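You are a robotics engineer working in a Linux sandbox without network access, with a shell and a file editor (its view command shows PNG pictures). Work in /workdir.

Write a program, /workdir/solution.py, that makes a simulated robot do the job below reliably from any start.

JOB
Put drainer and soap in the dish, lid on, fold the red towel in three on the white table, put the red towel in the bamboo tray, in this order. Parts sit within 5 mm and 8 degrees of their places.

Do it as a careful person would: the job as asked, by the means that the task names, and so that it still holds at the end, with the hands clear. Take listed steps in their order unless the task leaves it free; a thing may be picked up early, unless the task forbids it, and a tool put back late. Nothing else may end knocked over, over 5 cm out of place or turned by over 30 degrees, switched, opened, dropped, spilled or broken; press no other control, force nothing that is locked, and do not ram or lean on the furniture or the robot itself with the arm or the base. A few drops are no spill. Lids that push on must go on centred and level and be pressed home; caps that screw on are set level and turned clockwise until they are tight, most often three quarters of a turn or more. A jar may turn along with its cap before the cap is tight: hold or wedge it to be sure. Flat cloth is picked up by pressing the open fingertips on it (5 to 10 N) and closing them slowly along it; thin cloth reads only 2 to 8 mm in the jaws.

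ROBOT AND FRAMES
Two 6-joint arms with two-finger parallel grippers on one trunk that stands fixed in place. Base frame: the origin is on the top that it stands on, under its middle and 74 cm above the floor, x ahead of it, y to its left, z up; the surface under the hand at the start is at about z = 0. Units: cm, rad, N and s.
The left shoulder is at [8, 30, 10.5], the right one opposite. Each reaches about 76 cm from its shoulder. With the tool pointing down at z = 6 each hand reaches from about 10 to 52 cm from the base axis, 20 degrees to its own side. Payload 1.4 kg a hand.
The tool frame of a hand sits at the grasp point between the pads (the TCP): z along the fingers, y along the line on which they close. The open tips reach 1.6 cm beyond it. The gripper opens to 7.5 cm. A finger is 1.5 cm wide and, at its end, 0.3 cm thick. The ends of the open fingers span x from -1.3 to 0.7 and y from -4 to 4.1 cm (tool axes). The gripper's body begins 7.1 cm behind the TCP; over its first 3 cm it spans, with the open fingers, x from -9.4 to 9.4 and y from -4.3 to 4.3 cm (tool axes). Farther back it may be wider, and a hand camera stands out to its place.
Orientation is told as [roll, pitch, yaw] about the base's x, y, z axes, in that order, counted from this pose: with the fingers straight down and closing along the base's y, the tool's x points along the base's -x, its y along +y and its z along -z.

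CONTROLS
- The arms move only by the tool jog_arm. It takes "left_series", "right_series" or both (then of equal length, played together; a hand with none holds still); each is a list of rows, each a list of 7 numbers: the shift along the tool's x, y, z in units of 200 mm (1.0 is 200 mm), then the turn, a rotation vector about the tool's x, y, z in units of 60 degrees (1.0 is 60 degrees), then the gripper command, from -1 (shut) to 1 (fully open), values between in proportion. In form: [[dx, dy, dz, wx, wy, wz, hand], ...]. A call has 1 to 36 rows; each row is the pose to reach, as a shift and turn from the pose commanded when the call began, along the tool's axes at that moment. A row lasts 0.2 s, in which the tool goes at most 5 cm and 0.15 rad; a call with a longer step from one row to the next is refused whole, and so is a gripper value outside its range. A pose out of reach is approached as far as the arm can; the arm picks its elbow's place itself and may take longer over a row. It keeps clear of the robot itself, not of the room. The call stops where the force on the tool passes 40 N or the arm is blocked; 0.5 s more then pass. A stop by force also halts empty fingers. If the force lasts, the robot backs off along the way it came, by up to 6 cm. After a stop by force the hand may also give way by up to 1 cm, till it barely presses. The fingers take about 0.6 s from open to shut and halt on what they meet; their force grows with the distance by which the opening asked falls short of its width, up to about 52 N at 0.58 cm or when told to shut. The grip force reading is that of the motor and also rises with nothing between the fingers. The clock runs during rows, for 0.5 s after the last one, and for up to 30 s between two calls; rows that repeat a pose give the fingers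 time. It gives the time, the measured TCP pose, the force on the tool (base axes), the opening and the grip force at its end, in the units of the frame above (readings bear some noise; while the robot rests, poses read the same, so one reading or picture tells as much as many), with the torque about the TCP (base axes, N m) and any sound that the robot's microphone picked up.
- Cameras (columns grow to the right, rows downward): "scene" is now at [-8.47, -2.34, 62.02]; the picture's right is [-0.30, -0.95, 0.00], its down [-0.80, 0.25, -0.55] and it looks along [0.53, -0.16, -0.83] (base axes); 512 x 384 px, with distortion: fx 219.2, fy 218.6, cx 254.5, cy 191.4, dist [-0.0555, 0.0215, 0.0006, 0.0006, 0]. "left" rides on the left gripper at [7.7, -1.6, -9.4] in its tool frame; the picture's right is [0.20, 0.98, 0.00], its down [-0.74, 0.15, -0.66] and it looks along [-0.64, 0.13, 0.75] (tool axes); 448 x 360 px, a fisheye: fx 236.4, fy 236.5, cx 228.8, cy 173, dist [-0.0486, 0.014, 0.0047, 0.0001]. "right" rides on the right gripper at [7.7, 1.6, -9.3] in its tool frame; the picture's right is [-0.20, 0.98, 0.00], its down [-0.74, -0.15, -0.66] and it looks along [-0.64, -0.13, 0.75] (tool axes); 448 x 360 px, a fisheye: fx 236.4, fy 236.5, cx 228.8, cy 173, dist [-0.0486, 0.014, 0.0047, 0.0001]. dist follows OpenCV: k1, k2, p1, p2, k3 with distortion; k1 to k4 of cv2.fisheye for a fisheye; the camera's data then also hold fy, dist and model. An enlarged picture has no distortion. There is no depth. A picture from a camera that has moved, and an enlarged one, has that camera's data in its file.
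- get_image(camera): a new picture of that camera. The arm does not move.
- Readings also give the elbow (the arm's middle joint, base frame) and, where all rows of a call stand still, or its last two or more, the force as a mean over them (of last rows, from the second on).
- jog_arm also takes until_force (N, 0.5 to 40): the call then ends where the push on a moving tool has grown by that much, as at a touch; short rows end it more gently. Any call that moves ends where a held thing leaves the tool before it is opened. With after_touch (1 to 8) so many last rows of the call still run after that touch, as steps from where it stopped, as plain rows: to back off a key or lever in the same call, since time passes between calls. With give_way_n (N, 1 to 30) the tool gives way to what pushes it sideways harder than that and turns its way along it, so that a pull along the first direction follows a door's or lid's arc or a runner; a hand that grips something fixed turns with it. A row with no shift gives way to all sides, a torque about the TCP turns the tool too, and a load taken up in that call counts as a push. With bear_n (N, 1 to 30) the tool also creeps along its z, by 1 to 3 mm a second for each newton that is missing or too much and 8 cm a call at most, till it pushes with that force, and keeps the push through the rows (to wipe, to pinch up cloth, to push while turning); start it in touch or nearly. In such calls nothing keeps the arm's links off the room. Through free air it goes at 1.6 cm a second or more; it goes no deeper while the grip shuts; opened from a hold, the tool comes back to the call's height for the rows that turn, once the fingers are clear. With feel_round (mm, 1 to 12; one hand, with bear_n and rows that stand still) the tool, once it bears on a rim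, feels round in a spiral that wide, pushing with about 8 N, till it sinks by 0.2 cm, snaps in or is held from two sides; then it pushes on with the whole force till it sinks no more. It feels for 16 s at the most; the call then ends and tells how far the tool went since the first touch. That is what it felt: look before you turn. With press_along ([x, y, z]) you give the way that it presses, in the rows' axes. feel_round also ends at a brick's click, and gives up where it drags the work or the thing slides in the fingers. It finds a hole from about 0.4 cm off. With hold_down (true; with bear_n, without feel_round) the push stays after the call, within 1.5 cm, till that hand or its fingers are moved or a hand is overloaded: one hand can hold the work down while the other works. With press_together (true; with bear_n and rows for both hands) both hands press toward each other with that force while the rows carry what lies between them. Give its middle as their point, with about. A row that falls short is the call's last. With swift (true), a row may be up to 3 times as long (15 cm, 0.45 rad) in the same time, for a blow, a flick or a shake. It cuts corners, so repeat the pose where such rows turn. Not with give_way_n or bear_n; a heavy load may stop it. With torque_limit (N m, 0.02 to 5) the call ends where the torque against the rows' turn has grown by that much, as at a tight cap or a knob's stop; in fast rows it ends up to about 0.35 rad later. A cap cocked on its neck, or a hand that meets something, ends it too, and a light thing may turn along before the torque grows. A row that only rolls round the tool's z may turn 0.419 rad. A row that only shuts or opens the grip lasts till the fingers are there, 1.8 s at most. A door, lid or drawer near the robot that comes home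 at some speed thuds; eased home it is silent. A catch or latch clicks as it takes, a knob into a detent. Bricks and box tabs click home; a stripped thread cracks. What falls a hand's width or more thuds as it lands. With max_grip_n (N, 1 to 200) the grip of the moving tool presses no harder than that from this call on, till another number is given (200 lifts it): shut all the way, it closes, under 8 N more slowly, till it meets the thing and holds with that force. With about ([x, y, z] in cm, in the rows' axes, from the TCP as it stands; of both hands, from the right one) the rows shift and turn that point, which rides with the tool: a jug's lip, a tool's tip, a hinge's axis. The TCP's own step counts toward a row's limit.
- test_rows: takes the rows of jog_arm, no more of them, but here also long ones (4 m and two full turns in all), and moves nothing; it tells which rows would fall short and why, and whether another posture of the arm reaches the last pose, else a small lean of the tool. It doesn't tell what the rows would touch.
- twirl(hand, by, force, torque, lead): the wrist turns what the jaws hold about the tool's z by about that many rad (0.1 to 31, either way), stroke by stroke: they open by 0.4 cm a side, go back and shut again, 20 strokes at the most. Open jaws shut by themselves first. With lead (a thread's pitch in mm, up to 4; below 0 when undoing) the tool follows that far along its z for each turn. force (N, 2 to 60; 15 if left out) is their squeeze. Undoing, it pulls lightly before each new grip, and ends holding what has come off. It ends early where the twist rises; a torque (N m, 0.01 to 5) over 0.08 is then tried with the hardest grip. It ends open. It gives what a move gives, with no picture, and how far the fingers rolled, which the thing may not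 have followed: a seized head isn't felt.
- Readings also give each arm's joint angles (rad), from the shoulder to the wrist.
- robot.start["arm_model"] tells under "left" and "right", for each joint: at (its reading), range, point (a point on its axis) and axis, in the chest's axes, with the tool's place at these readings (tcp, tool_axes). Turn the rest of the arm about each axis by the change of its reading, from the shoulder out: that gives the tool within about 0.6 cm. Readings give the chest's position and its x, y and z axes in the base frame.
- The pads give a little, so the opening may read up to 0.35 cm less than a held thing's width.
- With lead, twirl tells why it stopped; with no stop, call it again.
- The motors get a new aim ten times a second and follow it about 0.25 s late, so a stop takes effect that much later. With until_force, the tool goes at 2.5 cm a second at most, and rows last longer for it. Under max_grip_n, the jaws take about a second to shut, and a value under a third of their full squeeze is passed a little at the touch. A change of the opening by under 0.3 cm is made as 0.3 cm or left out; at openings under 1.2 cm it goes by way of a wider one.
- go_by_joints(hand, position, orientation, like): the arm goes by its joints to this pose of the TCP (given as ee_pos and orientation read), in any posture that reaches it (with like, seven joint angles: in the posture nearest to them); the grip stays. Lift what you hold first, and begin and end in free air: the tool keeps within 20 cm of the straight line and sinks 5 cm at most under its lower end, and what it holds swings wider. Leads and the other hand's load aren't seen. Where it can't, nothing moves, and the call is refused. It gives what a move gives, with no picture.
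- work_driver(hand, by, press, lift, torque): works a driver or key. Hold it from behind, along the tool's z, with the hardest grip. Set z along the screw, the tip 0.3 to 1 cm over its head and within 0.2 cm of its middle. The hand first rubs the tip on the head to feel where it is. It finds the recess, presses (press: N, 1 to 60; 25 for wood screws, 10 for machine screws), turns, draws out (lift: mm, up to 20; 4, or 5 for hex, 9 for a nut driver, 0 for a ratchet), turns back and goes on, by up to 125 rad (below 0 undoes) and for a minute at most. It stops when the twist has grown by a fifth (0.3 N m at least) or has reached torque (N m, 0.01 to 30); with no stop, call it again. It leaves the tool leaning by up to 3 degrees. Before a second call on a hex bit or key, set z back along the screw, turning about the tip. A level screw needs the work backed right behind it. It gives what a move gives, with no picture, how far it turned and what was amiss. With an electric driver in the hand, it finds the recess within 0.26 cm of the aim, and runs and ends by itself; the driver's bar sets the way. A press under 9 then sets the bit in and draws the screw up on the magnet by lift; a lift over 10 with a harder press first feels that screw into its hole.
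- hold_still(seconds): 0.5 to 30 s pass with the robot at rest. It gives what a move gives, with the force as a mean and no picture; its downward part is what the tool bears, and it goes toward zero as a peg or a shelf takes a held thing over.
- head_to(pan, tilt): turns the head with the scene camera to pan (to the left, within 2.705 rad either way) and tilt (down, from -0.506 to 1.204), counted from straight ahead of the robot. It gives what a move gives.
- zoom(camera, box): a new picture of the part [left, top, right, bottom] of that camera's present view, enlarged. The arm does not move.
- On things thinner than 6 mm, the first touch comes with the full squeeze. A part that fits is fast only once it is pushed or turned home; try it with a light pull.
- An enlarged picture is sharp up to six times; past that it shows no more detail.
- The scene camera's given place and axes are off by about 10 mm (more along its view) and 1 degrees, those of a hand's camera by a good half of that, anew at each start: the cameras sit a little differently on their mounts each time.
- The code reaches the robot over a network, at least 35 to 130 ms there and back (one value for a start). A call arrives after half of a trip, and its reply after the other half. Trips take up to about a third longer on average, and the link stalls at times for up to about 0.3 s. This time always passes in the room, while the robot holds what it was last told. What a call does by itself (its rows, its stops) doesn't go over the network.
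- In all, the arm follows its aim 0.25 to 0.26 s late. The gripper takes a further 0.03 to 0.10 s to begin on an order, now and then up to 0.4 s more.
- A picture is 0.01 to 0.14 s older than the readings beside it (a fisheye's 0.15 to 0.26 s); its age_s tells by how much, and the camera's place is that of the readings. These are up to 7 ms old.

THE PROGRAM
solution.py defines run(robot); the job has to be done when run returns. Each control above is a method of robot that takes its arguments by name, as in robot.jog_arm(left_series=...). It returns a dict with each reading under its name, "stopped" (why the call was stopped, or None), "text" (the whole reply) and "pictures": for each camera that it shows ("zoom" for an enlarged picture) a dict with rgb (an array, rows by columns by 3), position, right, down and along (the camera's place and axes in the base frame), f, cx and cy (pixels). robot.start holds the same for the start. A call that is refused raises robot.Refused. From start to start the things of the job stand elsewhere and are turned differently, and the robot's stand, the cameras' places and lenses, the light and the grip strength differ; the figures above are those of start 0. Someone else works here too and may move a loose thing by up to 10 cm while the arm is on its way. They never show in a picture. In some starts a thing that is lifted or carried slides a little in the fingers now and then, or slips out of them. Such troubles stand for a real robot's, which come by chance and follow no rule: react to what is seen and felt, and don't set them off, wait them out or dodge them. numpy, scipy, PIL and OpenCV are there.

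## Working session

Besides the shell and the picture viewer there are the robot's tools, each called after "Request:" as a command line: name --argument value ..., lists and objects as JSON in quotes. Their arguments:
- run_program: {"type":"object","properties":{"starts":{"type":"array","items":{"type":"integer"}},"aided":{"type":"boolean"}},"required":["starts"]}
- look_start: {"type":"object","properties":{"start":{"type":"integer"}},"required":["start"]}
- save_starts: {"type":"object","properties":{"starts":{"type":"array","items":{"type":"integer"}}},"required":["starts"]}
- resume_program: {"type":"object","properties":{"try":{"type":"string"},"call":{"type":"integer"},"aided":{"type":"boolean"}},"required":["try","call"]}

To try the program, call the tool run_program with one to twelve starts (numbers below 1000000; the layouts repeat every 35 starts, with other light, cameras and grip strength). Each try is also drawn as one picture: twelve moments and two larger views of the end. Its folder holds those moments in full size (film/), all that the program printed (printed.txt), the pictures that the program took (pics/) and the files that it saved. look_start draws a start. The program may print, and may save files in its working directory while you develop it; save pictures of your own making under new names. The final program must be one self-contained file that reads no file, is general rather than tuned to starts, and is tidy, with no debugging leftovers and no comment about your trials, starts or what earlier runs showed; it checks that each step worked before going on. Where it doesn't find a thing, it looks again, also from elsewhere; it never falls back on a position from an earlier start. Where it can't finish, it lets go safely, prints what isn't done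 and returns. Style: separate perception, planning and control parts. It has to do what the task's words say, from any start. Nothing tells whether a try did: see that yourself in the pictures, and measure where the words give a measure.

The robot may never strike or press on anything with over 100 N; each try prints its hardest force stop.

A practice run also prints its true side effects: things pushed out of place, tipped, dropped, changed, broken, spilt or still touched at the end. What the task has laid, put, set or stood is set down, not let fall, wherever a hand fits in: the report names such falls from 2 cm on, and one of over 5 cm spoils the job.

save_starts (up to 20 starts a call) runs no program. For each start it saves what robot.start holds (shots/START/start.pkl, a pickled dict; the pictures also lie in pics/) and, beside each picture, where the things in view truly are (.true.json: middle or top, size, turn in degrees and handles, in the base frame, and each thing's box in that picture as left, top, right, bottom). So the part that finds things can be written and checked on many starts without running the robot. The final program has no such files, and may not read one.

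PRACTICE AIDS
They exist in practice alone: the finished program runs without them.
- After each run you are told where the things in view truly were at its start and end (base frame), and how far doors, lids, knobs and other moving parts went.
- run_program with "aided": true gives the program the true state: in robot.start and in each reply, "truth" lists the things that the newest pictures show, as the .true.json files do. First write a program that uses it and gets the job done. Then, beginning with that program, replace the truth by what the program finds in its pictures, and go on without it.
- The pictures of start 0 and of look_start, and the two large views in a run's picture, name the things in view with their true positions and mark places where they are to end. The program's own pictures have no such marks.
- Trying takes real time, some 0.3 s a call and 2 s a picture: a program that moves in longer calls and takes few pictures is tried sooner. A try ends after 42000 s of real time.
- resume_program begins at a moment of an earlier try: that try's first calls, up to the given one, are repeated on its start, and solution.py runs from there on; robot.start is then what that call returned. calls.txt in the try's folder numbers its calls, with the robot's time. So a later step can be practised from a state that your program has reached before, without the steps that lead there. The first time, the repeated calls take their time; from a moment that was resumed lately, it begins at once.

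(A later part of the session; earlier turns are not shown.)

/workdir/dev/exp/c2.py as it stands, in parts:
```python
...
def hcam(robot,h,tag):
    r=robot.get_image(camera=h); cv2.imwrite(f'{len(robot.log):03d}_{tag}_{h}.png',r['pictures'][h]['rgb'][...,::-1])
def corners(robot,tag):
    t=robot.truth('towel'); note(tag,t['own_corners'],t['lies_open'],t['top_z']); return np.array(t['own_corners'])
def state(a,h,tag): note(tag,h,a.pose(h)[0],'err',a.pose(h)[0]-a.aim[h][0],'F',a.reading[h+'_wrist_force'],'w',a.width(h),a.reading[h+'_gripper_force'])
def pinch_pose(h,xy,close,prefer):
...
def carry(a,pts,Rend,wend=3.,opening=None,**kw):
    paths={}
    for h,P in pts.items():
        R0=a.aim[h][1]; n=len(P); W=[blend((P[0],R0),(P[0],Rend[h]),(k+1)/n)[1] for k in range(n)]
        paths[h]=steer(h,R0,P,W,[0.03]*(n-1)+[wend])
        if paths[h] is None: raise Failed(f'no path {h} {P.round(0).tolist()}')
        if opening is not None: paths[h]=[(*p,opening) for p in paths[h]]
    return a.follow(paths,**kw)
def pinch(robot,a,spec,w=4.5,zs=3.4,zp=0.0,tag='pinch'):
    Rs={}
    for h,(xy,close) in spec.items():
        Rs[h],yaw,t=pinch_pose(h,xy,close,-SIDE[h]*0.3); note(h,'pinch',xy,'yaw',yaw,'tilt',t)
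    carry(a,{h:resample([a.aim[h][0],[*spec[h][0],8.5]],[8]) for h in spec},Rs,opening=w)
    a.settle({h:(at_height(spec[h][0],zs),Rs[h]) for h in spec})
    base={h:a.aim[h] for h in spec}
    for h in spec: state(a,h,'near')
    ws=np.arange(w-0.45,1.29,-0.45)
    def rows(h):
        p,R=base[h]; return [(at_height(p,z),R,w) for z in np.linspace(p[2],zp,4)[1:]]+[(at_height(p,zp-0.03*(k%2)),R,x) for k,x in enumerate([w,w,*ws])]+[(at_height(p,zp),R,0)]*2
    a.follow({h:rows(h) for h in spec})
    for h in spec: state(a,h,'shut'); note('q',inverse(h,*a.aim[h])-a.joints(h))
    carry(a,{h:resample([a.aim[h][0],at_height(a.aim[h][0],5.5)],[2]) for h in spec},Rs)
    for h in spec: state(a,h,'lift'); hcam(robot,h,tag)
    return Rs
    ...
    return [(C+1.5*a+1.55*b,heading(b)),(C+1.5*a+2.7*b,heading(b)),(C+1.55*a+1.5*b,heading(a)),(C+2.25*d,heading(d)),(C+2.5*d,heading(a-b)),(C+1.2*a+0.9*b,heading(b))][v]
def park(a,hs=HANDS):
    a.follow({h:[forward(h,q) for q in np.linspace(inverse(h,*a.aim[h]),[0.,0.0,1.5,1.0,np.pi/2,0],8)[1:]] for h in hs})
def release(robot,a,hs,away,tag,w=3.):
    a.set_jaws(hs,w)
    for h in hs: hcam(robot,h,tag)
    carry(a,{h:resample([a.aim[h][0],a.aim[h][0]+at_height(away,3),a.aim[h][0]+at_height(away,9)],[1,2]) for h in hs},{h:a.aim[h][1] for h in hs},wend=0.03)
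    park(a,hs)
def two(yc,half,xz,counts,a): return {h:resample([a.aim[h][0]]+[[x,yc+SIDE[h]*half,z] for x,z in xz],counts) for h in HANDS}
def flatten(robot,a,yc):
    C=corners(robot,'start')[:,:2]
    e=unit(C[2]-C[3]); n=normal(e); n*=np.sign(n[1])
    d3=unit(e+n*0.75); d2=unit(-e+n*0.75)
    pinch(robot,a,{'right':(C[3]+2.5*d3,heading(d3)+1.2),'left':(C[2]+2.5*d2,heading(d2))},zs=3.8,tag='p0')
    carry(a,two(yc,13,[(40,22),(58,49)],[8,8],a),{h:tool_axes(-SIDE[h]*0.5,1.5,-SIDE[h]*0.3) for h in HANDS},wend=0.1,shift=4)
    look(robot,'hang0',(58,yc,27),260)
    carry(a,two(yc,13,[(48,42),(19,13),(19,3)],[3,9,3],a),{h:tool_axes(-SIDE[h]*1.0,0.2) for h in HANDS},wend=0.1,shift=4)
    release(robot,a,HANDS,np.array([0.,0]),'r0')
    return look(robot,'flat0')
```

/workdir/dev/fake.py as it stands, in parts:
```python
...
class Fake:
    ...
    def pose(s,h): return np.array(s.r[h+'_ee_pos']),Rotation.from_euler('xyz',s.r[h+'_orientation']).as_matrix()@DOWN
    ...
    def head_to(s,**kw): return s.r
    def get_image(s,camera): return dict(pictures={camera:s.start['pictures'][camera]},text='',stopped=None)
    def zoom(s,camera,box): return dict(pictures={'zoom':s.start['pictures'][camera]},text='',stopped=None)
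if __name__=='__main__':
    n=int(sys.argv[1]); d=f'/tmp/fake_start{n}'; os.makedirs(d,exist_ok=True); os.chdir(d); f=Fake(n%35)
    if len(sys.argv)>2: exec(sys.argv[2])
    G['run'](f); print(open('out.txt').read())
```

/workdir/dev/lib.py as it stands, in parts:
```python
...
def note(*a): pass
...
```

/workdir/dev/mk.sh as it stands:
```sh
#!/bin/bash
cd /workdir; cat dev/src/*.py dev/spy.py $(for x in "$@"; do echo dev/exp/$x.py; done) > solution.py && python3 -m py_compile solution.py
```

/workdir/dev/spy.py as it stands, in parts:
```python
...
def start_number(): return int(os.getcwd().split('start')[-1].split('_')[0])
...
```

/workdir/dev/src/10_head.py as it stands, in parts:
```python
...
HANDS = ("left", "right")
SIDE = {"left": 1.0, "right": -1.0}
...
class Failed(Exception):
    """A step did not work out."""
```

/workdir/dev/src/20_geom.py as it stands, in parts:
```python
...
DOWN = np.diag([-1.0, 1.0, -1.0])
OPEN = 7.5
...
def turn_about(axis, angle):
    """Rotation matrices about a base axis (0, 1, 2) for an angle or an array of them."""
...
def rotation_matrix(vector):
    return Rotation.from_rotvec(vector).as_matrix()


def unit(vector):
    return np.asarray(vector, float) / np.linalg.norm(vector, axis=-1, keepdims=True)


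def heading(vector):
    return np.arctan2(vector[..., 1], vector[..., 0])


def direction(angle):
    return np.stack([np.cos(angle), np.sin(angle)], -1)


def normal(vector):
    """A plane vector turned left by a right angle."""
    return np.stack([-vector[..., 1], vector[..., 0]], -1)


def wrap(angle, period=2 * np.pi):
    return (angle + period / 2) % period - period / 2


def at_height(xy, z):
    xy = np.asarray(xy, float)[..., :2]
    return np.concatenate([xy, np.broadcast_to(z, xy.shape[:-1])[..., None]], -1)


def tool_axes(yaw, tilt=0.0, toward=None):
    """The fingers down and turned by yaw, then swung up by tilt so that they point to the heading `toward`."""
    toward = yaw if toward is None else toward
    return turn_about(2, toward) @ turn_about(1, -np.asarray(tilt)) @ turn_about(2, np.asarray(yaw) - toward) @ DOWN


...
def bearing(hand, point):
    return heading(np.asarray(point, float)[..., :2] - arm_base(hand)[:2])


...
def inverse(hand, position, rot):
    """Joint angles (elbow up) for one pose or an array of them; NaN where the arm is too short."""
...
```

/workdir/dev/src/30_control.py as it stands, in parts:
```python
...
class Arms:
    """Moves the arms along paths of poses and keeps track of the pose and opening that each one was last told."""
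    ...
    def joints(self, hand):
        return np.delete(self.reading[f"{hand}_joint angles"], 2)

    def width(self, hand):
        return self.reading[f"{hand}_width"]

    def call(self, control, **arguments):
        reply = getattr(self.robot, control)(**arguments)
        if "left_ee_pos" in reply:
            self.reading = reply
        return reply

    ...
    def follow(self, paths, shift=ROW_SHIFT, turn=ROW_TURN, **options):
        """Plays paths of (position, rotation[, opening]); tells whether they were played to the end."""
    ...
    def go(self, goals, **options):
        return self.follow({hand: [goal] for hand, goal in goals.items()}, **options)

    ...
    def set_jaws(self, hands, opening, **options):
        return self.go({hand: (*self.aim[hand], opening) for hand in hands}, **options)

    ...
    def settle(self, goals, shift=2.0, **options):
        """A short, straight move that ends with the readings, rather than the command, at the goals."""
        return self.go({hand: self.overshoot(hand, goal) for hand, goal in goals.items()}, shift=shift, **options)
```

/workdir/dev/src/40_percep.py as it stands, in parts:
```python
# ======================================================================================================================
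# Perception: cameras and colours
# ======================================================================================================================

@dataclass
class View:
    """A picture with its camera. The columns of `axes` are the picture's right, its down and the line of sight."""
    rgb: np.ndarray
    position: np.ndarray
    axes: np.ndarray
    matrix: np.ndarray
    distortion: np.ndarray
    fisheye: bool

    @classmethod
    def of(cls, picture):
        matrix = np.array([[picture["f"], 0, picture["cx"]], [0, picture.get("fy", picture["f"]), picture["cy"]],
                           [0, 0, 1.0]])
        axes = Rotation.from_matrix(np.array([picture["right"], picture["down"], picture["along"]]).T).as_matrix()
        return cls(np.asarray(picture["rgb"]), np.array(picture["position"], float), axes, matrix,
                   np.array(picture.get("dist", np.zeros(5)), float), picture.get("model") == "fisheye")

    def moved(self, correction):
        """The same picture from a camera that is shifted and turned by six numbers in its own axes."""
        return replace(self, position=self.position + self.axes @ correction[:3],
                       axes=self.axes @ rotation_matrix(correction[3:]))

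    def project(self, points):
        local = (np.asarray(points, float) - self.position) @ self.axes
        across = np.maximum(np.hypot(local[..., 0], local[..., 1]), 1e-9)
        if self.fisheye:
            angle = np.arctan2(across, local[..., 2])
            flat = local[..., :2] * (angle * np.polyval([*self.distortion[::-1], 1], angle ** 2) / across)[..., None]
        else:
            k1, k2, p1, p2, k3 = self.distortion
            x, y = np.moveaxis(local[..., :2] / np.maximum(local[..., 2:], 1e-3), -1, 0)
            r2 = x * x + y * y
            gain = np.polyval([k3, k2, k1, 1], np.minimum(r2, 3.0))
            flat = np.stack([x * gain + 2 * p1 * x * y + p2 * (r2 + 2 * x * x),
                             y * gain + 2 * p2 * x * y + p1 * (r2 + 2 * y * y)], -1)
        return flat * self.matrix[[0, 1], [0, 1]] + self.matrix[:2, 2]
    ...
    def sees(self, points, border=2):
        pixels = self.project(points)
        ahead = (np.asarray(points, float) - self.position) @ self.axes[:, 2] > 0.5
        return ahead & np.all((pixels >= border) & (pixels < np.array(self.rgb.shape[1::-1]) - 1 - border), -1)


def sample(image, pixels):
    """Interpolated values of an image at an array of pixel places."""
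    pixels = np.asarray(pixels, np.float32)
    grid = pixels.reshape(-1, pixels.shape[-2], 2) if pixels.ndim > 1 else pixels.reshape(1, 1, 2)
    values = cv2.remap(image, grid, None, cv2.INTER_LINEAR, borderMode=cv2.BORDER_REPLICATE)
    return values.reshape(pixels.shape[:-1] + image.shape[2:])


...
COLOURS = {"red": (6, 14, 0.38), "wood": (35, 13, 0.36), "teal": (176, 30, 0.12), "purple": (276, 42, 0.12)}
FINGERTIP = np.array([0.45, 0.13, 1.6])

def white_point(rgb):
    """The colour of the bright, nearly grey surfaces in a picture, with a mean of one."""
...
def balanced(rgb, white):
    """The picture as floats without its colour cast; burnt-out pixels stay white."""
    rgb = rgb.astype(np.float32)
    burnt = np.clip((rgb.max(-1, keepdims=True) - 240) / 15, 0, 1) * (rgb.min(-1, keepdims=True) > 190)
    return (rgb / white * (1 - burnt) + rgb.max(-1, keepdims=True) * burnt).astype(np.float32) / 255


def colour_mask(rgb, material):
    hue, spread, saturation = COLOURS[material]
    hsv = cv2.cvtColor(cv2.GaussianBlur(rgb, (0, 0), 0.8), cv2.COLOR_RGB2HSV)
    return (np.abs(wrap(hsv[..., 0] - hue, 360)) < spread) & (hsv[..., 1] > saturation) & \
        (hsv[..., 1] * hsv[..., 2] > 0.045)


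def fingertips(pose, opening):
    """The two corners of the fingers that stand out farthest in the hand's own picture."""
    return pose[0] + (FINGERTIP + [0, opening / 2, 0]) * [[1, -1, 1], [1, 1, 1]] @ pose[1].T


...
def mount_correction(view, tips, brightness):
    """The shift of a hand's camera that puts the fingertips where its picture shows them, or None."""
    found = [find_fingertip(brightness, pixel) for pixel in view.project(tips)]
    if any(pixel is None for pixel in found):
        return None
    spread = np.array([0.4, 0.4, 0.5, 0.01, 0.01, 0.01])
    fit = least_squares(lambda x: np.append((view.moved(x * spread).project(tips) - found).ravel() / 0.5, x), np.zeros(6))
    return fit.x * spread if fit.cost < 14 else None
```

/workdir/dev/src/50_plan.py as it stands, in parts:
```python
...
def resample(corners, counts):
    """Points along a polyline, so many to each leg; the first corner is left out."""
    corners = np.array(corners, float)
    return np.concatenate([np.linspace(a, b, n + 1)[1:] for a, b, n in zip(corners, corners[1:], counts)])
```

View /workdir/dev/t.png

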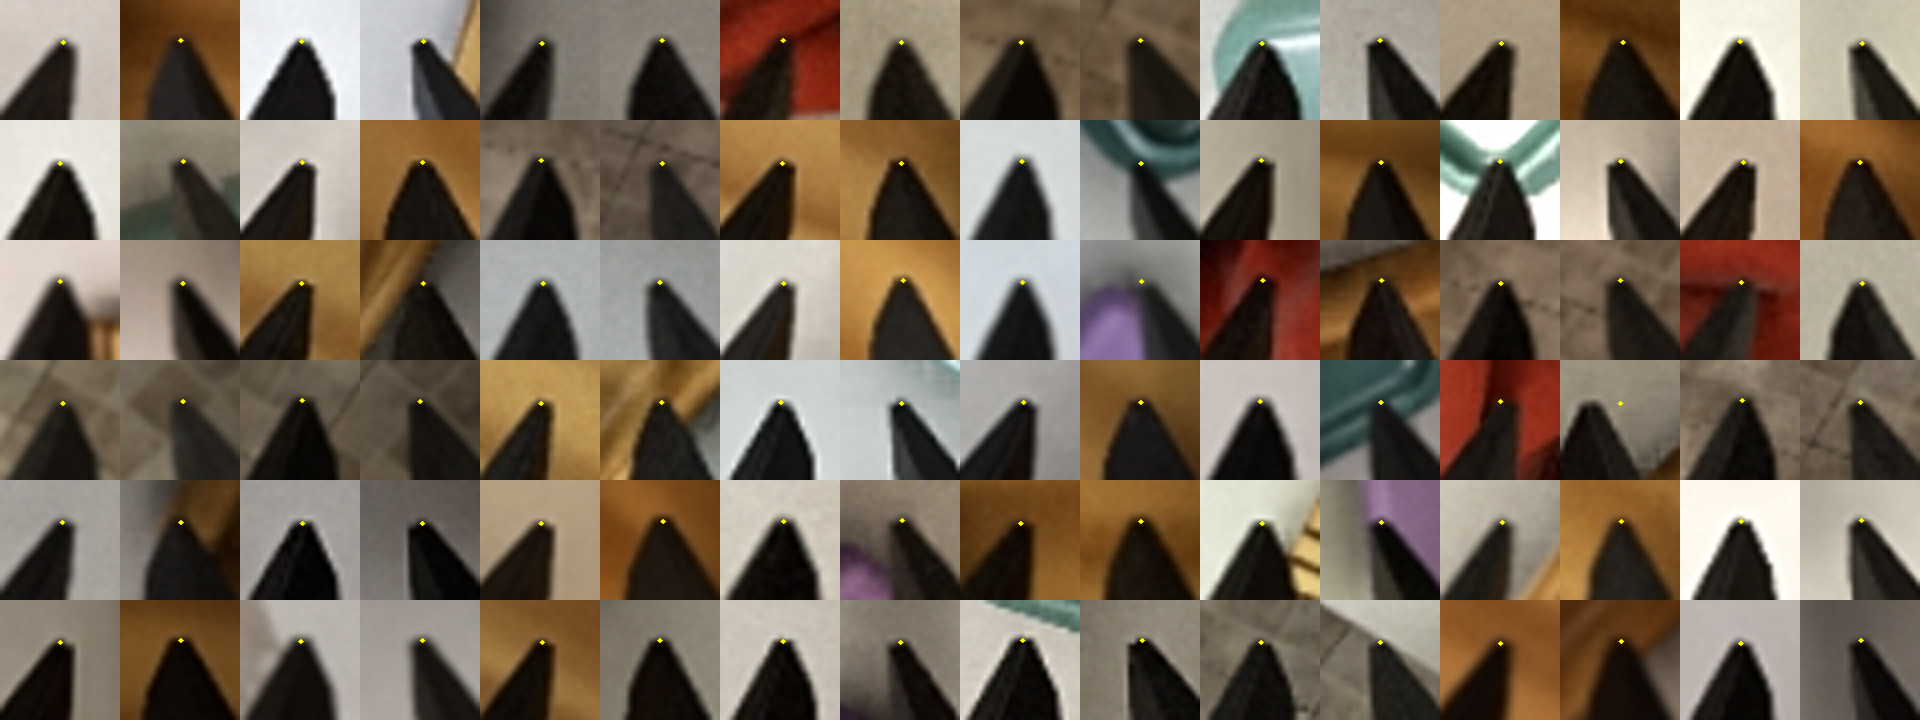

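```bash
cd /workdir && python3 - <<'E'
s=open('dev/src/40_percep.py').read()
s=s.replace("FINGERTIP = np.array([0.45, 0.13, 1.6])","FINGERTIP = np.array([0.48, 0.17, 1.6])").replace("spread = np.array([0.4, 0.4, 0.5, 0.01, 0.01, 0.01])","spread = np.array([0.3, 0.3, 0.75, 0.008, 0.008, 0.008])")
s+='''class Eyes:
    """Takes pictures, and gives them free of colour cast and with the cameras' places corrected."""

    def __init__(self, arms):
        self.arms = arms
        self.white = {camera: np.ones(3) for camera in ("scene", *HANDS)}
        self.correction = {camera: np.zeros(6) for camera in self.white}
        self.mounts = {hand: [] for hand in HANDS}
        for camera, picture in arms.reading["pictures"].items():
            self.develop(camera, picture)

    def develop(self, camera, picture):
        view = View.of(picture)
        white = white_point(view.rgb)
        if white is not None:
            self.white[camera] = white
        view.rgb = balanced(view.rgb, self.white[camera])
        if camera in HANDS and self.arms.opening[camera] == OPEN and len(self.mounts[camera]) < 5:
            tips = fingertips(self.arms.pose(camera), self.arms.width(camera))
            mount = mount_correction(view, tips, view.rgb.max(-1))
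            if mount is not None:
                self.mounts[camera].append(mount)
                self.correction[camera] = np.median(self.mounts[camera], 0)
        return view.moved(self.correction[camera])

    def look(self, camera):
        return self.develop(camera, self.arms.call("get_image", camera=camera)["pictures"][camera])

    def enlarge(self, camera, whole, points):
        """A close-up that holds these points; `whole` is a picture of that camera from where it is now."""
        pixels = whole.project(np.reshape(points, (-1, 3)))
        frame = np.array(whole.rgb.shape[1::-1], float)
        size = frame * np.clip((np.ptp(pixels, axis=0) / frame).max(), 1 / 6, 0.98)
        corner = np.clip((pixels.min(0) + pixels.max(0) - size) / 2, 0, frame - size - 0.01)
        reply = self.arms.call("zoom", camera=camera, box=[float(value) for value in (*corner, *(corner + size))])
        view = View.of(reply["pictures"]["zoom"])
        view.rgb = balanced(view.rgb, self.white[camera])
        turn = whole.axes @ rotation_matrix(-self.correction[camera][3:])
        return replace(view, position=whole.position, axes=whole.axes @ turn.T @ view.axes)


'''
open('dev/src/40_percep.py','w').write(s)
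open('dev/src/45_towel.py','w').write('''# ======================================================================================================================
# Perception: the towel
# ======================================================================================================================

CLOTH = 0.3


def square_grid(centre, half, step):
    line = np.arange(-half, half + step / 2, step)
    return np.asarray(centre, float)[:2] + np.stack(np.meshgrid(line, line), -1)


def cloth_map(view, grid, height):
    """For points of a level plane: 1 where the picture shows the towel, -1 where something bright, else 0."""
    red = colour_mask(view.rgb, "red")
    brightness = view.rgb.max(-1)
    unknown = ndimage.binary_dilation(~red & (brightness < 0.3 * np.percentile(brightness, 90)), iterations=1)
    signs = np.where(red, 1.0, np.where(unknown, 0.0, -1.0)).astype(np.float32)
    points = at_height(grid, height)
    return sample(signs, view.project(points)) * view.sees(points).astype(np.float32)


def find_corner(view, guess, inward, height=CLOTH, reach=3.0):
    """The towel's corner near a guess: its tip, the heading that halves it and how well a wedge fits there (0 to 1)."""
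    step, radius = 0.1, 3.2
    grid = square_grid(guess, reach + radius, step)
    signs = cloth_map(view, grid, height)
    offsets = square_grid((0, 0), radius, step)
    distance = np.linalg.norm(offsets, axis=-1)
    best = (None, inward, -1.0)
    for middle, spread in itertools.product(inward + np.radians(np.arange(-32, 33, 4)), np.radians([36, 41, 45, 50])):
        beyond = np.abs(wrap(heading(offsets) - middle)) - spread
        band = (distance < radius) & (distance * np.sin(np.minimum(np.abs(beyond), np.pi / 2)) < 0.9)
        inside, outside = band & (beyond < 0), band & (beyond > 0)
        wedge = (inside / inside.sum() - outside / outside.sum()).astype(np.float32) / 2
        _, score, _, (column, row) = cv2.minMaxLoc(cv2.matchTemplate(signs, wedge, cv2.TM_CCORR))
        if score > best[2]:
            best = (grid[row + len(offsets) // 2, column + len(offsets) // 2], middle, score)
    return best


''')
s=open('dev/exp/c2.py').read()
i=s.index("def pinch(robot"); j=s.index("def park(")
s=s[:i]+'''def spot(v,C,inward,turn):
    # turn=+1: the held edge lies to the left of the bisector
    a=direction(inward+turn*np.pi/4); b=direction(inward-turn*np.pi/4); d=direction(inward)
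    kind,w,u,t=v
    if kind=='A': return C+(u+w/2)*a+t*b,heading(a)
    if kind=='B': return C+(u+w/2)*b+t*a,heading(b)
    if kind=='C': return C+(u+w/2)*d,heading(d)
    if kind=='D': return C+u*d,heading(a-b)
def pinch(robot,a,eyes,cor,v,zp=0.0,tag='pinch',tries=2):
    # cor: hand -> (tip, inward, turn)
    w=v[1]; Rs={}; cor=dict(cor); todo=list(cor)
    for attempt in range(tries):
        spec={h:spot(v,*cor[h]) for h in todo}
        for h,(xy,close) in spec.items():
            Rs[h],yaw,t=pinch_pose(h,xy,close,azp(h,xy)); note(h,'pinch',xy,'yaw',yaw,'tilt',t)
        if attempt==0: carry(a,{h:resample([a.aim[h][0],[*spec[h][0],8.5]],[8]) for h in spec},Rs,opening=w)
        a.settle({h:(at_height(spec[h][0],4.8),Rs[h],w) for h in spec})
        for h in todo:
            view=eyes.look(h); tip,inw,sc=find_corner(view,*cor[h][:2]); note(h,'corner',tip,'moved',tip-cor[h][0],'turn',np.degrees(wrap(inw-cor[h][1])),'score',sc)
            if sc>0.6: cor[h]=(tip,inw,cor[h][2])
            spec[h]=spot(v,*cor[h]); Rs[h]=pinch_pose(h,*spec[h],azp(h,spec[h][0]))[0]
        a.settle({h:(at_height(spec[h][0],3.0),Rs[h]) for h in spec}); base=dict(a.aim)
        a.follow({h:[(at_height(base[h][0],zp),base[h][1])] for h in spec},shift=1.0)
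        for h in spec: state(a,h,'pressed'); note('off',a.pose(h)[0][:2]-spec[h][0],'q',100*(inverse(h,*a.aim[h])-a.joints(h))); hcam(robot,h,tag+'a'*(attempt+1))
        a.set_jaws(spec,0)
        for h in spec: state(a,h,'shut')
        carry(a,{h:resample([a.aim[h][0],at_height(a.aim[h][0],5.5)],[2]) for h in spec},Rs)
        for h in spec: state(a,h,'lift'); hcam(robot,h,tag+'b'*(attempt+1))
        todo=[h for h in todo if a.width(h)<0.1]
        if not todo: return Rs,{h:spot(v,*cor[h])[0] for h in cor}
        C=corners(robot,'missed')[:,:2]
        for h in todo: cor[h]=(min(C,key=lambda c:np.linalg.norm(c-cor[h][0])),*cor[h][1:])
    raise Failed('no pinch')
def azp(h,xy): return bearing(h,xy)*0.5
'''+s[j:]
i=s.index("def flatten(")
s=s[:i]+'''def begin(robot):
    a=Arms(robot); eyes=Eyes(a); a.call('head_to',pan=0,tilt=0.95)
    a.go({h:(np.array([30,24.*SIDE[h],12]),tool_axes(-SIDE[h]*0.6,0.0)) for h in HANDS})
    for h in HANDS: eyes.look(h); note(h,eyes.mounts[h])
    return a,eyes
def flatten(robot,a,eyes,yc):
    C=corners(robot,'start')[:,:2]
    e=unit(C[2]-C[3]); n=normal(e); n*=np.sign(n[1])
    pinch(robot,a,eyes,{'right':(C[3],heading(e+n),-1),'left':(C[2],heading(-e+n*0.7),1)},('C',4.0,0.9,0),tag='p0')
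    carry(a,two(yc,12.5,[(38,20),(58,47)],[8,8],a),{h:tool_axes(-SIDE[h]*0.3,1.4,-SIDE[h]*0.3) for h in HANDS},wend=0.1,shift=3)
    look(robot,'hang0',(58,yc,27),260)
    carry(a,two(yc,12.5,[(48,39),(19,10),(17,3)],[3,9,2],a),{h:tool_axes(-SIDE[h]*1.0,0.2) for h in HANDS},wend=0.1,shift=4)
    release(robot,a,HANDS,np.array([0.,0]),'r0')
    return look(robot,'flat0')
def edge_corners(A):
    A=sorted(A,key=lambda p:-p[1]); e=unit(A[1]-A[0]); b=normal(e); b*=-np.sign(b[0])
    return {'left':(A[0],heading(e+b),1),'right':(A[1],heading(-e+b),-1)},b
'''
open('dev/exp/c2.py','w').write(s)
open('dev/exp/e6.py','w').write('''VARS=[('A',3.5,0.6,0.9),('A',4.5,0.6,0.9),('A',2.6,0.6,0.9),('B',3.5,0.5,1.1),('B',2.6,0.5,1.1),('D',3.0,2.6,0)]
@guarded
def run(robot):
    v=VARS[start_number()//35%6]; note('variant',v); yc=3.
    a,eyes=begin(robot)
    C=flatten(robot,a,eyes,yc)[:,:2]
    cor,b=edge_corners(C[:2])
    Rs,xy=pinch(robot,a,eyes,cor,v,tag='p1'); half=np.linalg.norm(xy['left']-xy['right'])/2
    turn=turn_about(2,-heading(-b)); Rs={h:turn@Rs[h] for h in HANDS}
    carry(a,two(yc,half,[(50,20),(58,48)],[4,8],a),{h:turn_about(2,-SIDE[h]*0.4)@turn_about(1,-1.4)@turn_about(2,SIDE[h]*0.4)@Rs[h] for h in HANDS},wend=0.01,shift=3)
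    look(robot,'hang1',(58,yc,27),260)
    carry(a,two(yc,half,[(48,42),(20,14)],[3,9],a),Rs,wend=0.1,shift=4)
    C=look(robot,'laid1'); far=C[2:,0].mean()
    carry(a,two(yc,half,[(25,13),(far-22,9),(far-17.5,2.8)],[2,2,3],a),Rs,shift=3)
    for h in HANDS: state(a,h,'down')
    release(robot,a,HANDS,np.array([1.0,0]),'r1',w=v[1])
    C=look(robot,'fold1',w=150)[:,:2]
    cor,b=edge_corners(C[2:])
    Rs,xy=pinch(robot,a,eyes,cor,v,tag='p2')
    P={}
    for h in HANDS:
        ln=14.7-(xy[h]-np.mean(C[2:],0))@b; ctr=xy[h]+b*ln
        P[h]=np.array([[*(ctr-b*ln*np.cos(t)),3.2+ln*0.8*np.sin(t)] for t in np.linspace(0.6,np.pi,10)])
    carry(a,P,{h:turn_about(1,-0.5)@Rs[h] for h in HANDS},shift=3)
    for h in HANDS: state(a,h,'down'); hcam(robot,h,'d2')
    release(robot,a,HANDS,1.5*b,'r2',w=v[1])
    C=look(robot,'fold2',w=130)[:,:2]
''')
E
dev/mk.sh c2 e6 && for s in 22 127 197; do python3 dev/fake.py $s "
old=G['look']
def look(robot,tag,*a,**k):
    return np.array([[52,-12,.3],[52,18,.3],[52,18,.3],[52,-12,.3]]) if tag!='start' else None
G['look']=look" | cut -c1-170 | grep -E "GAP|SHORT|pinch|CRASH|FAIL|Error"; done
```

```text
3 2s/0 CRASH [camera])
3 2s/0 CRASH [camera])
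3 2s/0 CRASH [camera])
```

```bash
cd /workdir && tail -12 /tmp/fake_start22/out.txt
```

```text
3 2s/0 CRASH [camera])
           ~~~~~~~~~~~~^^^^^^^^^^^^^^^^^^^^^^^^^^^^^^^^^^^^^^^^^^^^^^^^^^^^^^^^^^^^^^^^^^^^^^^^
  File "solution.py", line 451, in develop
    mount = mount_correction(view, tips, view.rgb.max(-1))
  File "solution.py", line 424, in mount_correction
    found = [find_fingertip(brightness, pixel) for pixel in view.project(tips)]
             ~~~~~~~~~~~~~~^^^^^^^^^^^^^^^^^^^
  File "solution.py", line 409, in find_fingertip
    window = cv2.resize(brightness[top:top + 64, left:left + 56], None, fx=zoom, fy=zoom, interpolation=cv2.INTER_CUBIC)
cv2.error: OpenCV(4.12.0) /io/opencv/modules/imgproc/src/resize.cpp:4208: error: (-215:Assertion failed) !ssize.empty() in function 'resize'
```

```bash
cd /workdir && python3 - <<'E'
s=open('dev/fake.py').read()
s=s.replace("    def get_image(s,camera): return dict(pictures={camera:s.start['pictures'][camera]},text='',stopped=None)\n","""    def get_image(s,camera):
        p=dict(s.start['pictures'][camera])
        if camera!='scene':
            p0=np.array(s.start[camera+'_ee_pos']); R0=Rotation.from_euler('xyz',s.start[camera+'_orientation']).as_matrix()@DOWN; p1,R1=s.pose(camera); M=R1@R0.T
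            p['position']=p1+M@(np.array(p['position'])-p0)
            for k in ('right','down','along'): p[k]=M@np.array(p[k])
        return dict(pictures={camera:p},text='',stopped=None)
""")
open('dev/fake.py','w').write(s)
E
for s in 22 127 197; do python3 dev/fake.py $s "
old=G['look']
def look(robot,tag,*a,**k):
    return np.array([[52,-12,.3],[52,18,.3],[52,18,.3],[52,-12,.3]]) if tag!='start' else None
G['look']=look" | cut -c1-170 | grep -E "GAP|SHORT|pinch|CRASH|FAIL|Error"; done
```

```text
4 2s/0 right pinch [42.54,-6.89] yaw 0.45 tilt 0.00
4 2s/0 left pinch [19.99,0.59] yaw -1.30 tilt 0.00
23 26s/1 left pinch [51.1,15.65] yaw 0.00 tilt 0.10
23 26s/1 right pinch [51.1,-9.65] yaw 0.00 tilt 0.20
43 49s/1 left pinch [51.1,15.65] yaw 0.00 tilt 0.10
43 49s/1 right pinch [51.1,-9.65] yaw 0.00 tilt 0.20
4 2s/0 right pinch [42.54,-6.89] yaw 0.45 tilt 0.00
4 2s/0 left pinch [19.99,0.59] yaw -1.30 tilt 0.00
23 26s/1 left pinch [49.75,16.9] yaw -1.57 tilt 0.00
23 26s/1 right pinch [49.75,-10.9] yaw 1.57 tilt 0.10
43 52s/1 left pinch [49.75,16.9] yaw -1.57 tilt 0.00
43 52s/1 right pinch [49.75,-10.9] yaw 1.57 tilt 0.10
4 2s/0 right pinch [42.54,-6.89] yaw 0.45 tilt 0.00
4 2s/0 left pinch [19.99,0.59] yaw -1.30 tilt 0.00
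23 26s/1 left pinch [50.16,16.16] yaw 0.79 tilt 0.00
23 26s/1 right pinch [50.16,-10.16] yaw -0.79 tilt 0.15
43 50s/2 left pinch [50.16,16.16] yaw 0.79 tilt 0.00
43 50s/2 right pinch [50.16,-10.16] yaw -0.79 tilt 0.15
```

Request:
run_program --starts '[22,57,92,127,162,197]' --aided true

```text
start 22: the program ran to its end; ended at 100 s after 80 calls; force stops 0; side effects: none; picture: runs/013_start22/film.png
truly, at the start (base frame, cm): teal soap dish middle [40.7, -32.2, 0.7], turned 68.0 degrees; slatted soap drainer middle [54.8, -23.7, 0.7], turned -55.0 degrees; purple soap bar middle [40.3, -18.0, 1.0], turned 157.0 degrees; teal china lid middle [19.0, -24.3, 3.2], turned 99.0 degrees; red towel middle [36.9, 2.7, 1.9], its own corners [[49.1, 10.4, 0.3], [33.4, 8.9, 0.4], [17.2, -0.2, 3.1], [43.8, -9.5, 0.3]], 32% lying open; white table top [31.4, 6.0, 0.0], turned 81.0 degrees; bamboo tray inside top [47.0, 38.8, 0.6], turned 67.0 degrees; bamboo tray middle [47.0, 38.8, 1.4], turned 67.0 degrees
truly, at the end (base frame, cm): teal soap dish middle [40.7, -32.2, 0.7], turned 68.0 degrees; slatted soap drainer middle [54.8, -23.7, 0.7], turned -55.0 degrees; purple soap bar middle [40.3, -18.0, 1.0], turned 157.0 degrees; teal china lid middle [19.0, -24.3, 3.2], turned 99.0 degrees; red towel middle [39.2, 2.2, 0.5], its own corners [[41.5, -9.8, 0.8], [38.5, 16.7, 0.8], [57.7, 16.1, 0.8], [58.3, -13.1, 0.3]], 69% lying open; white table top [31.4, 6.0, 0.0], turned 81.0 degrees; bamboo tray middle [47.0, 38.8, 1.4], turned 67.0 degrees

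start 57: the program ran to its end; ended at 77 s after 69 calls; force stops 0; side effects: welcome towel is still touched; picture: runs/013_start57/film.png
truly, at the start (base frame, cm): teal soap dish middle [40.7, -32.2, 0.7], turned 68.0 degrees; slatted soap drainer middle [54.8, -23.7, 0.7], turned -55.0 degrees; purple soap bar middle [40.3, -18.0, 1.0], turned 157.0 degrees; teal china lid middle [19.0, -24.3, 3.2], turned 99.0 degrees; red towel middle [36.9, 2.7, 1.9], its own corners [[49.1, 10.4, 0.3], [33.4, 8.9, 0.4], [17.2, -0.2, 3.1], [43.8, -9.5, 0.3]], 32% lying open; white table top [31.4, 6.0, 0.0], turned 81.0 degrees; bamboo tray inside top [47.0, 38.8, 0.6], turned 67.0 degrees; bamboo tray middle [47.0, 38.8, 1.4], turned 67.0 degrees
truly, at the end (base frame, cm): teal soap dish middle [40.7, -32.2, 0.7], turned 68.0 degrees; slatted soap drainer middle [54.8, -23.7, 0.7], turned -55.0 degrees; purple soap bar middle [40.3, -18.0, 1.0], turned 157.0 degrees; teal china lid middle [19.0, -24.3, 3.2], turned 99.0 degrees; red towel middle [38.8, 1.3, 0.7], its own corners [[40.9, -10.0, 0.9], [38.2, 16.6, 0.8], [58.1, 13.1, 0.3], [55.2, -11.9, 1.5]], 65% lying open; white table top [31.4, 6.0, 0.0], turned 81.0 degrees; bamboo tray middle [47.0, 38.8, 1.4], turned 67.0 degrees

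start 92: the program ran to its end; ended at 57 s after 57 calls; force stops 0; side effects: welcome towel is still touched; picture: runs/013_start92/film.png
truly, at the start (base frame, cm): teal soap dish middle [40.7, -32.2, 0.7], turned 68.0 degrees; slatted soap drainer middle [54.8, -23.7, 0.7], turned -55.0 degrees; purple soap bar middle [40.3, -18.0, 1.0], turned 157.0 degrees; teal china lid middle [19.0, -24.3, 3.2], turned 99.0 degrees; red towel middle [36.9, 2.7, 1.9], its own corners [[49.1, 10.4, 0.3], [33.4, 8.9, 0.4], [17.2, -0.2, 3.1], [43.8, -9.5, 0.3]], 32% lying open; white table top [31.4, 6.0, 0.0], turned 81.0 degrees; bamboo tray inside top [47.0, 38.8, 0.6], turned 67.0 degrees; bamboo tray middle [47.0, 38.8, 1.4], turned 67.0 degrees
truly, at the end (base frame, cm): teal soap dish middle [40.7, -32.2, 0.7], turned 68.0 degrees; slatted soap drainer middle [54.8, -23.7, 0.7], turned -55.0 degrees; purple soap bar middle [40.3, -18.0, 1.0], turned 157.0 degrees; teal china lid middle [19.0, -24.3, 3.2], turned 99.0 degrees; red towel middle [32.6, 4.4, 0.8], its own corners [[53.6, 5.1, 3.4], [34.4, 8.0, 0.1], [11.1, 17.2, 0.3], [13.1, -11.5, 0.6]], 73% lying open; white table top [31.4, 6.0, 0.0], turned 81.0 degrees; bamboo tray inside top [47.0, 38.8, 0.6], turned 67.0 degrees; bamboo tray middle [47.0, 38.8, 1.4], turned 67.0 degrees

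start 127: the program ran to its end; ended at 44 s after 46 calls; force stops 0; side effects: welcome towel is still touched; picture: runs/013_start127/film.png
truly, at the start (base frame, cm): teal soap dish middle [40.7, -32.2, 0.7], turned 68.0 degrees; slatted soap drainer middle [54.8, -23.7, 0.7], turned -55.0 degrees; purple soap bar middle [40.3, -18.0, 1.0], turned 157.0 degrees; teal china lid middle [19.0, -24.3, 3.2], turned 99.0 degrees; red towel middle [36.9, 2.7, 1.9], its own corners [[49.1, 10.4, 0.3], [33.4, 8.9, 0.4], [17.2, -0.2, 3.1], [43.8, -9.5, 0.3]], 32% lying open; white table top [31.4, 6.0, 0.0], turned 81.0 degrees; bamboo tray inside top [47.0, 38.8, 0.6], turned 67.0 degrees; bamboo tray middle [47.0, 38.8, 1.4], turned 67.0 degrees
truly, at the end (base frame, cm): teal soap dish middle [40.7, -32.2, 0.7], turned 68.0 degrees; slatted soap drainer middle [54.8, -23.7, 0.7], turned -55.0 degrees; purple soap bar middle [40.3, -18.0, 1.0], turned 157.0 degrees; teal china lid middle [19.0, -24.3, 3.2], turned 99.0 degrees; red towel middle [36.4, -5.9, 1.4], its own corners [[55.4, 0.6, 0.5], [32.9, 3.2, 0.3], [26.9, -9.9, 0.3], [15.9, -11.8, 3.1]], 43% lying open; white table top [31.4, 6.0, 0.0], turned 81.0 degrees; bamboo tray inside top [47.0, 38.8, 0.6], turned 67.0 degrees; bamboo tray middle [47.0, 38.8, 1.4], turned 67.0 degrees

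start 162: the program ran to its end; ended at 65 s after 46 calls; force stops 0; side effects: welcome towel is still touched; picture: runs/013_start162/film.png
truly, at the start (base frame, cm): teal soap dish middle [40.7, -32.2, 0.7], turned 68.0 degrees; slatted soap drainer middle [54.8, -23.7, 0.7], turned -55.0 degrees; purple soap bar middle [40.3, -18.0, 1.0], turned 157.0 degrees; teal china lid middle [19.0, -24.3, 3.2], turned 99.0 degrees; red towel middle [36.9, 2.7, 1.9], its own corners [[49.1, 10.4, 0.3], [33.4, 8.9, 0.4], [17.2, -0.2, 3.1], [43.8, -9.5, 0.3]], 32% lying open; white table top [31.4, 6.0, 0.0], turned 81.0 degrees; bamboo tray inside top [47.0, 38.8, 0.6], turned 67.0 degrees; bamboo tray middle [47.0, 38.8, 1.4], turned 67.0 degrees
truly, at the end (base frame, cm): teal soap dish middle [40.7, -32.2, 0.7], turned 68.0 degrees; slatted soap drainer middle [54.8, -23.7, 0.7], turned -55.0 degrees; purple soap bar middle [40.3, -18.0, 1.0], turned 157.0 degrees; teal china lid middle [19.0, -24.3, 3.2], turned 99.0 degrees; red towel middle [41.6, -8.1, 1.5], its own corners [[58.9, -1.5, 0.7], [59.4, -10.9, 0.3], [30.7, -2.7, 0.3], [15.6, -8.4, 0.3]], 45% lying open; white table top [31.4, 6.0, 0.0], turned 81.0 degrees; bamboo tray inside top [47.0, 38.8, 0.6], turned 67.0 degrees; bamboo tray middle [47.0, 38.8, 1.4], turned 67.0 degrees

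start 197: the program ran to its end; ended at 97 s after 80 calls; force stops 0; side effects: none; picture: runs/013_start197/film.png
truly, at the start (base frame, cm): teal soap dish middle [40.7, -32.2, 0.7], turned 68.0 degrees; slatted soap drainer middle [54.8, -23.7, 0.7], turned -55.0 degrees; purple soap bar middle [40.3, -18.0, 1.0], turned 157.0 degrees; teal china lid middle [19.0, -24.3, 3.2], turned 99.0 degrees; red towel middle [36.9, 2.7, 1.9], its own corners [[49.1, 10.4, 0.3], [33.4, 8.9, 0.4], [17.2, -0.2, 3.1], [43.8, -9.5, 0.3]], 32% lying open; white table top [31.4, 6.0, 0.0], turned 81.0 degrees; bamboo tray inside top [47.0, 38.8, 0.6], turned 67.0 degrees; bamboo tray middle [47.0, 38.8, 1.4], turned 67.0 degrees
truly, at the end (base frame, cm): teal soap dish middle [40.7, -32.2, 0.7], turned 68.0 degrees; slatted soap drainer middle [54.8, -23.7, 0.7], turned -55.0 degrees; purple soap bar middle [40.3, -18.0, 1.0], turned 157.0 degrees; teal china lid middle [19.0, -24.3, 3.2], turned 99.0 degrees; red towel middle [30.8, -5.8, 1.0], its own corners [[16.4, -10.7, 1.0], [35.1, -6.1, 2.3], [31.3, 8.5, 0.3], [29.8, -21.3, 0.4]], 43% lying open; white table top [31.4, 6.0, 0.0], turned 81.0 degrees; bamboo tray inside top [47.0, 38.8, 0.6], turned 67.0 degrees; bamboo tray middle [47.0, 38.8, 1.4], turned 67.0 degrees
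```

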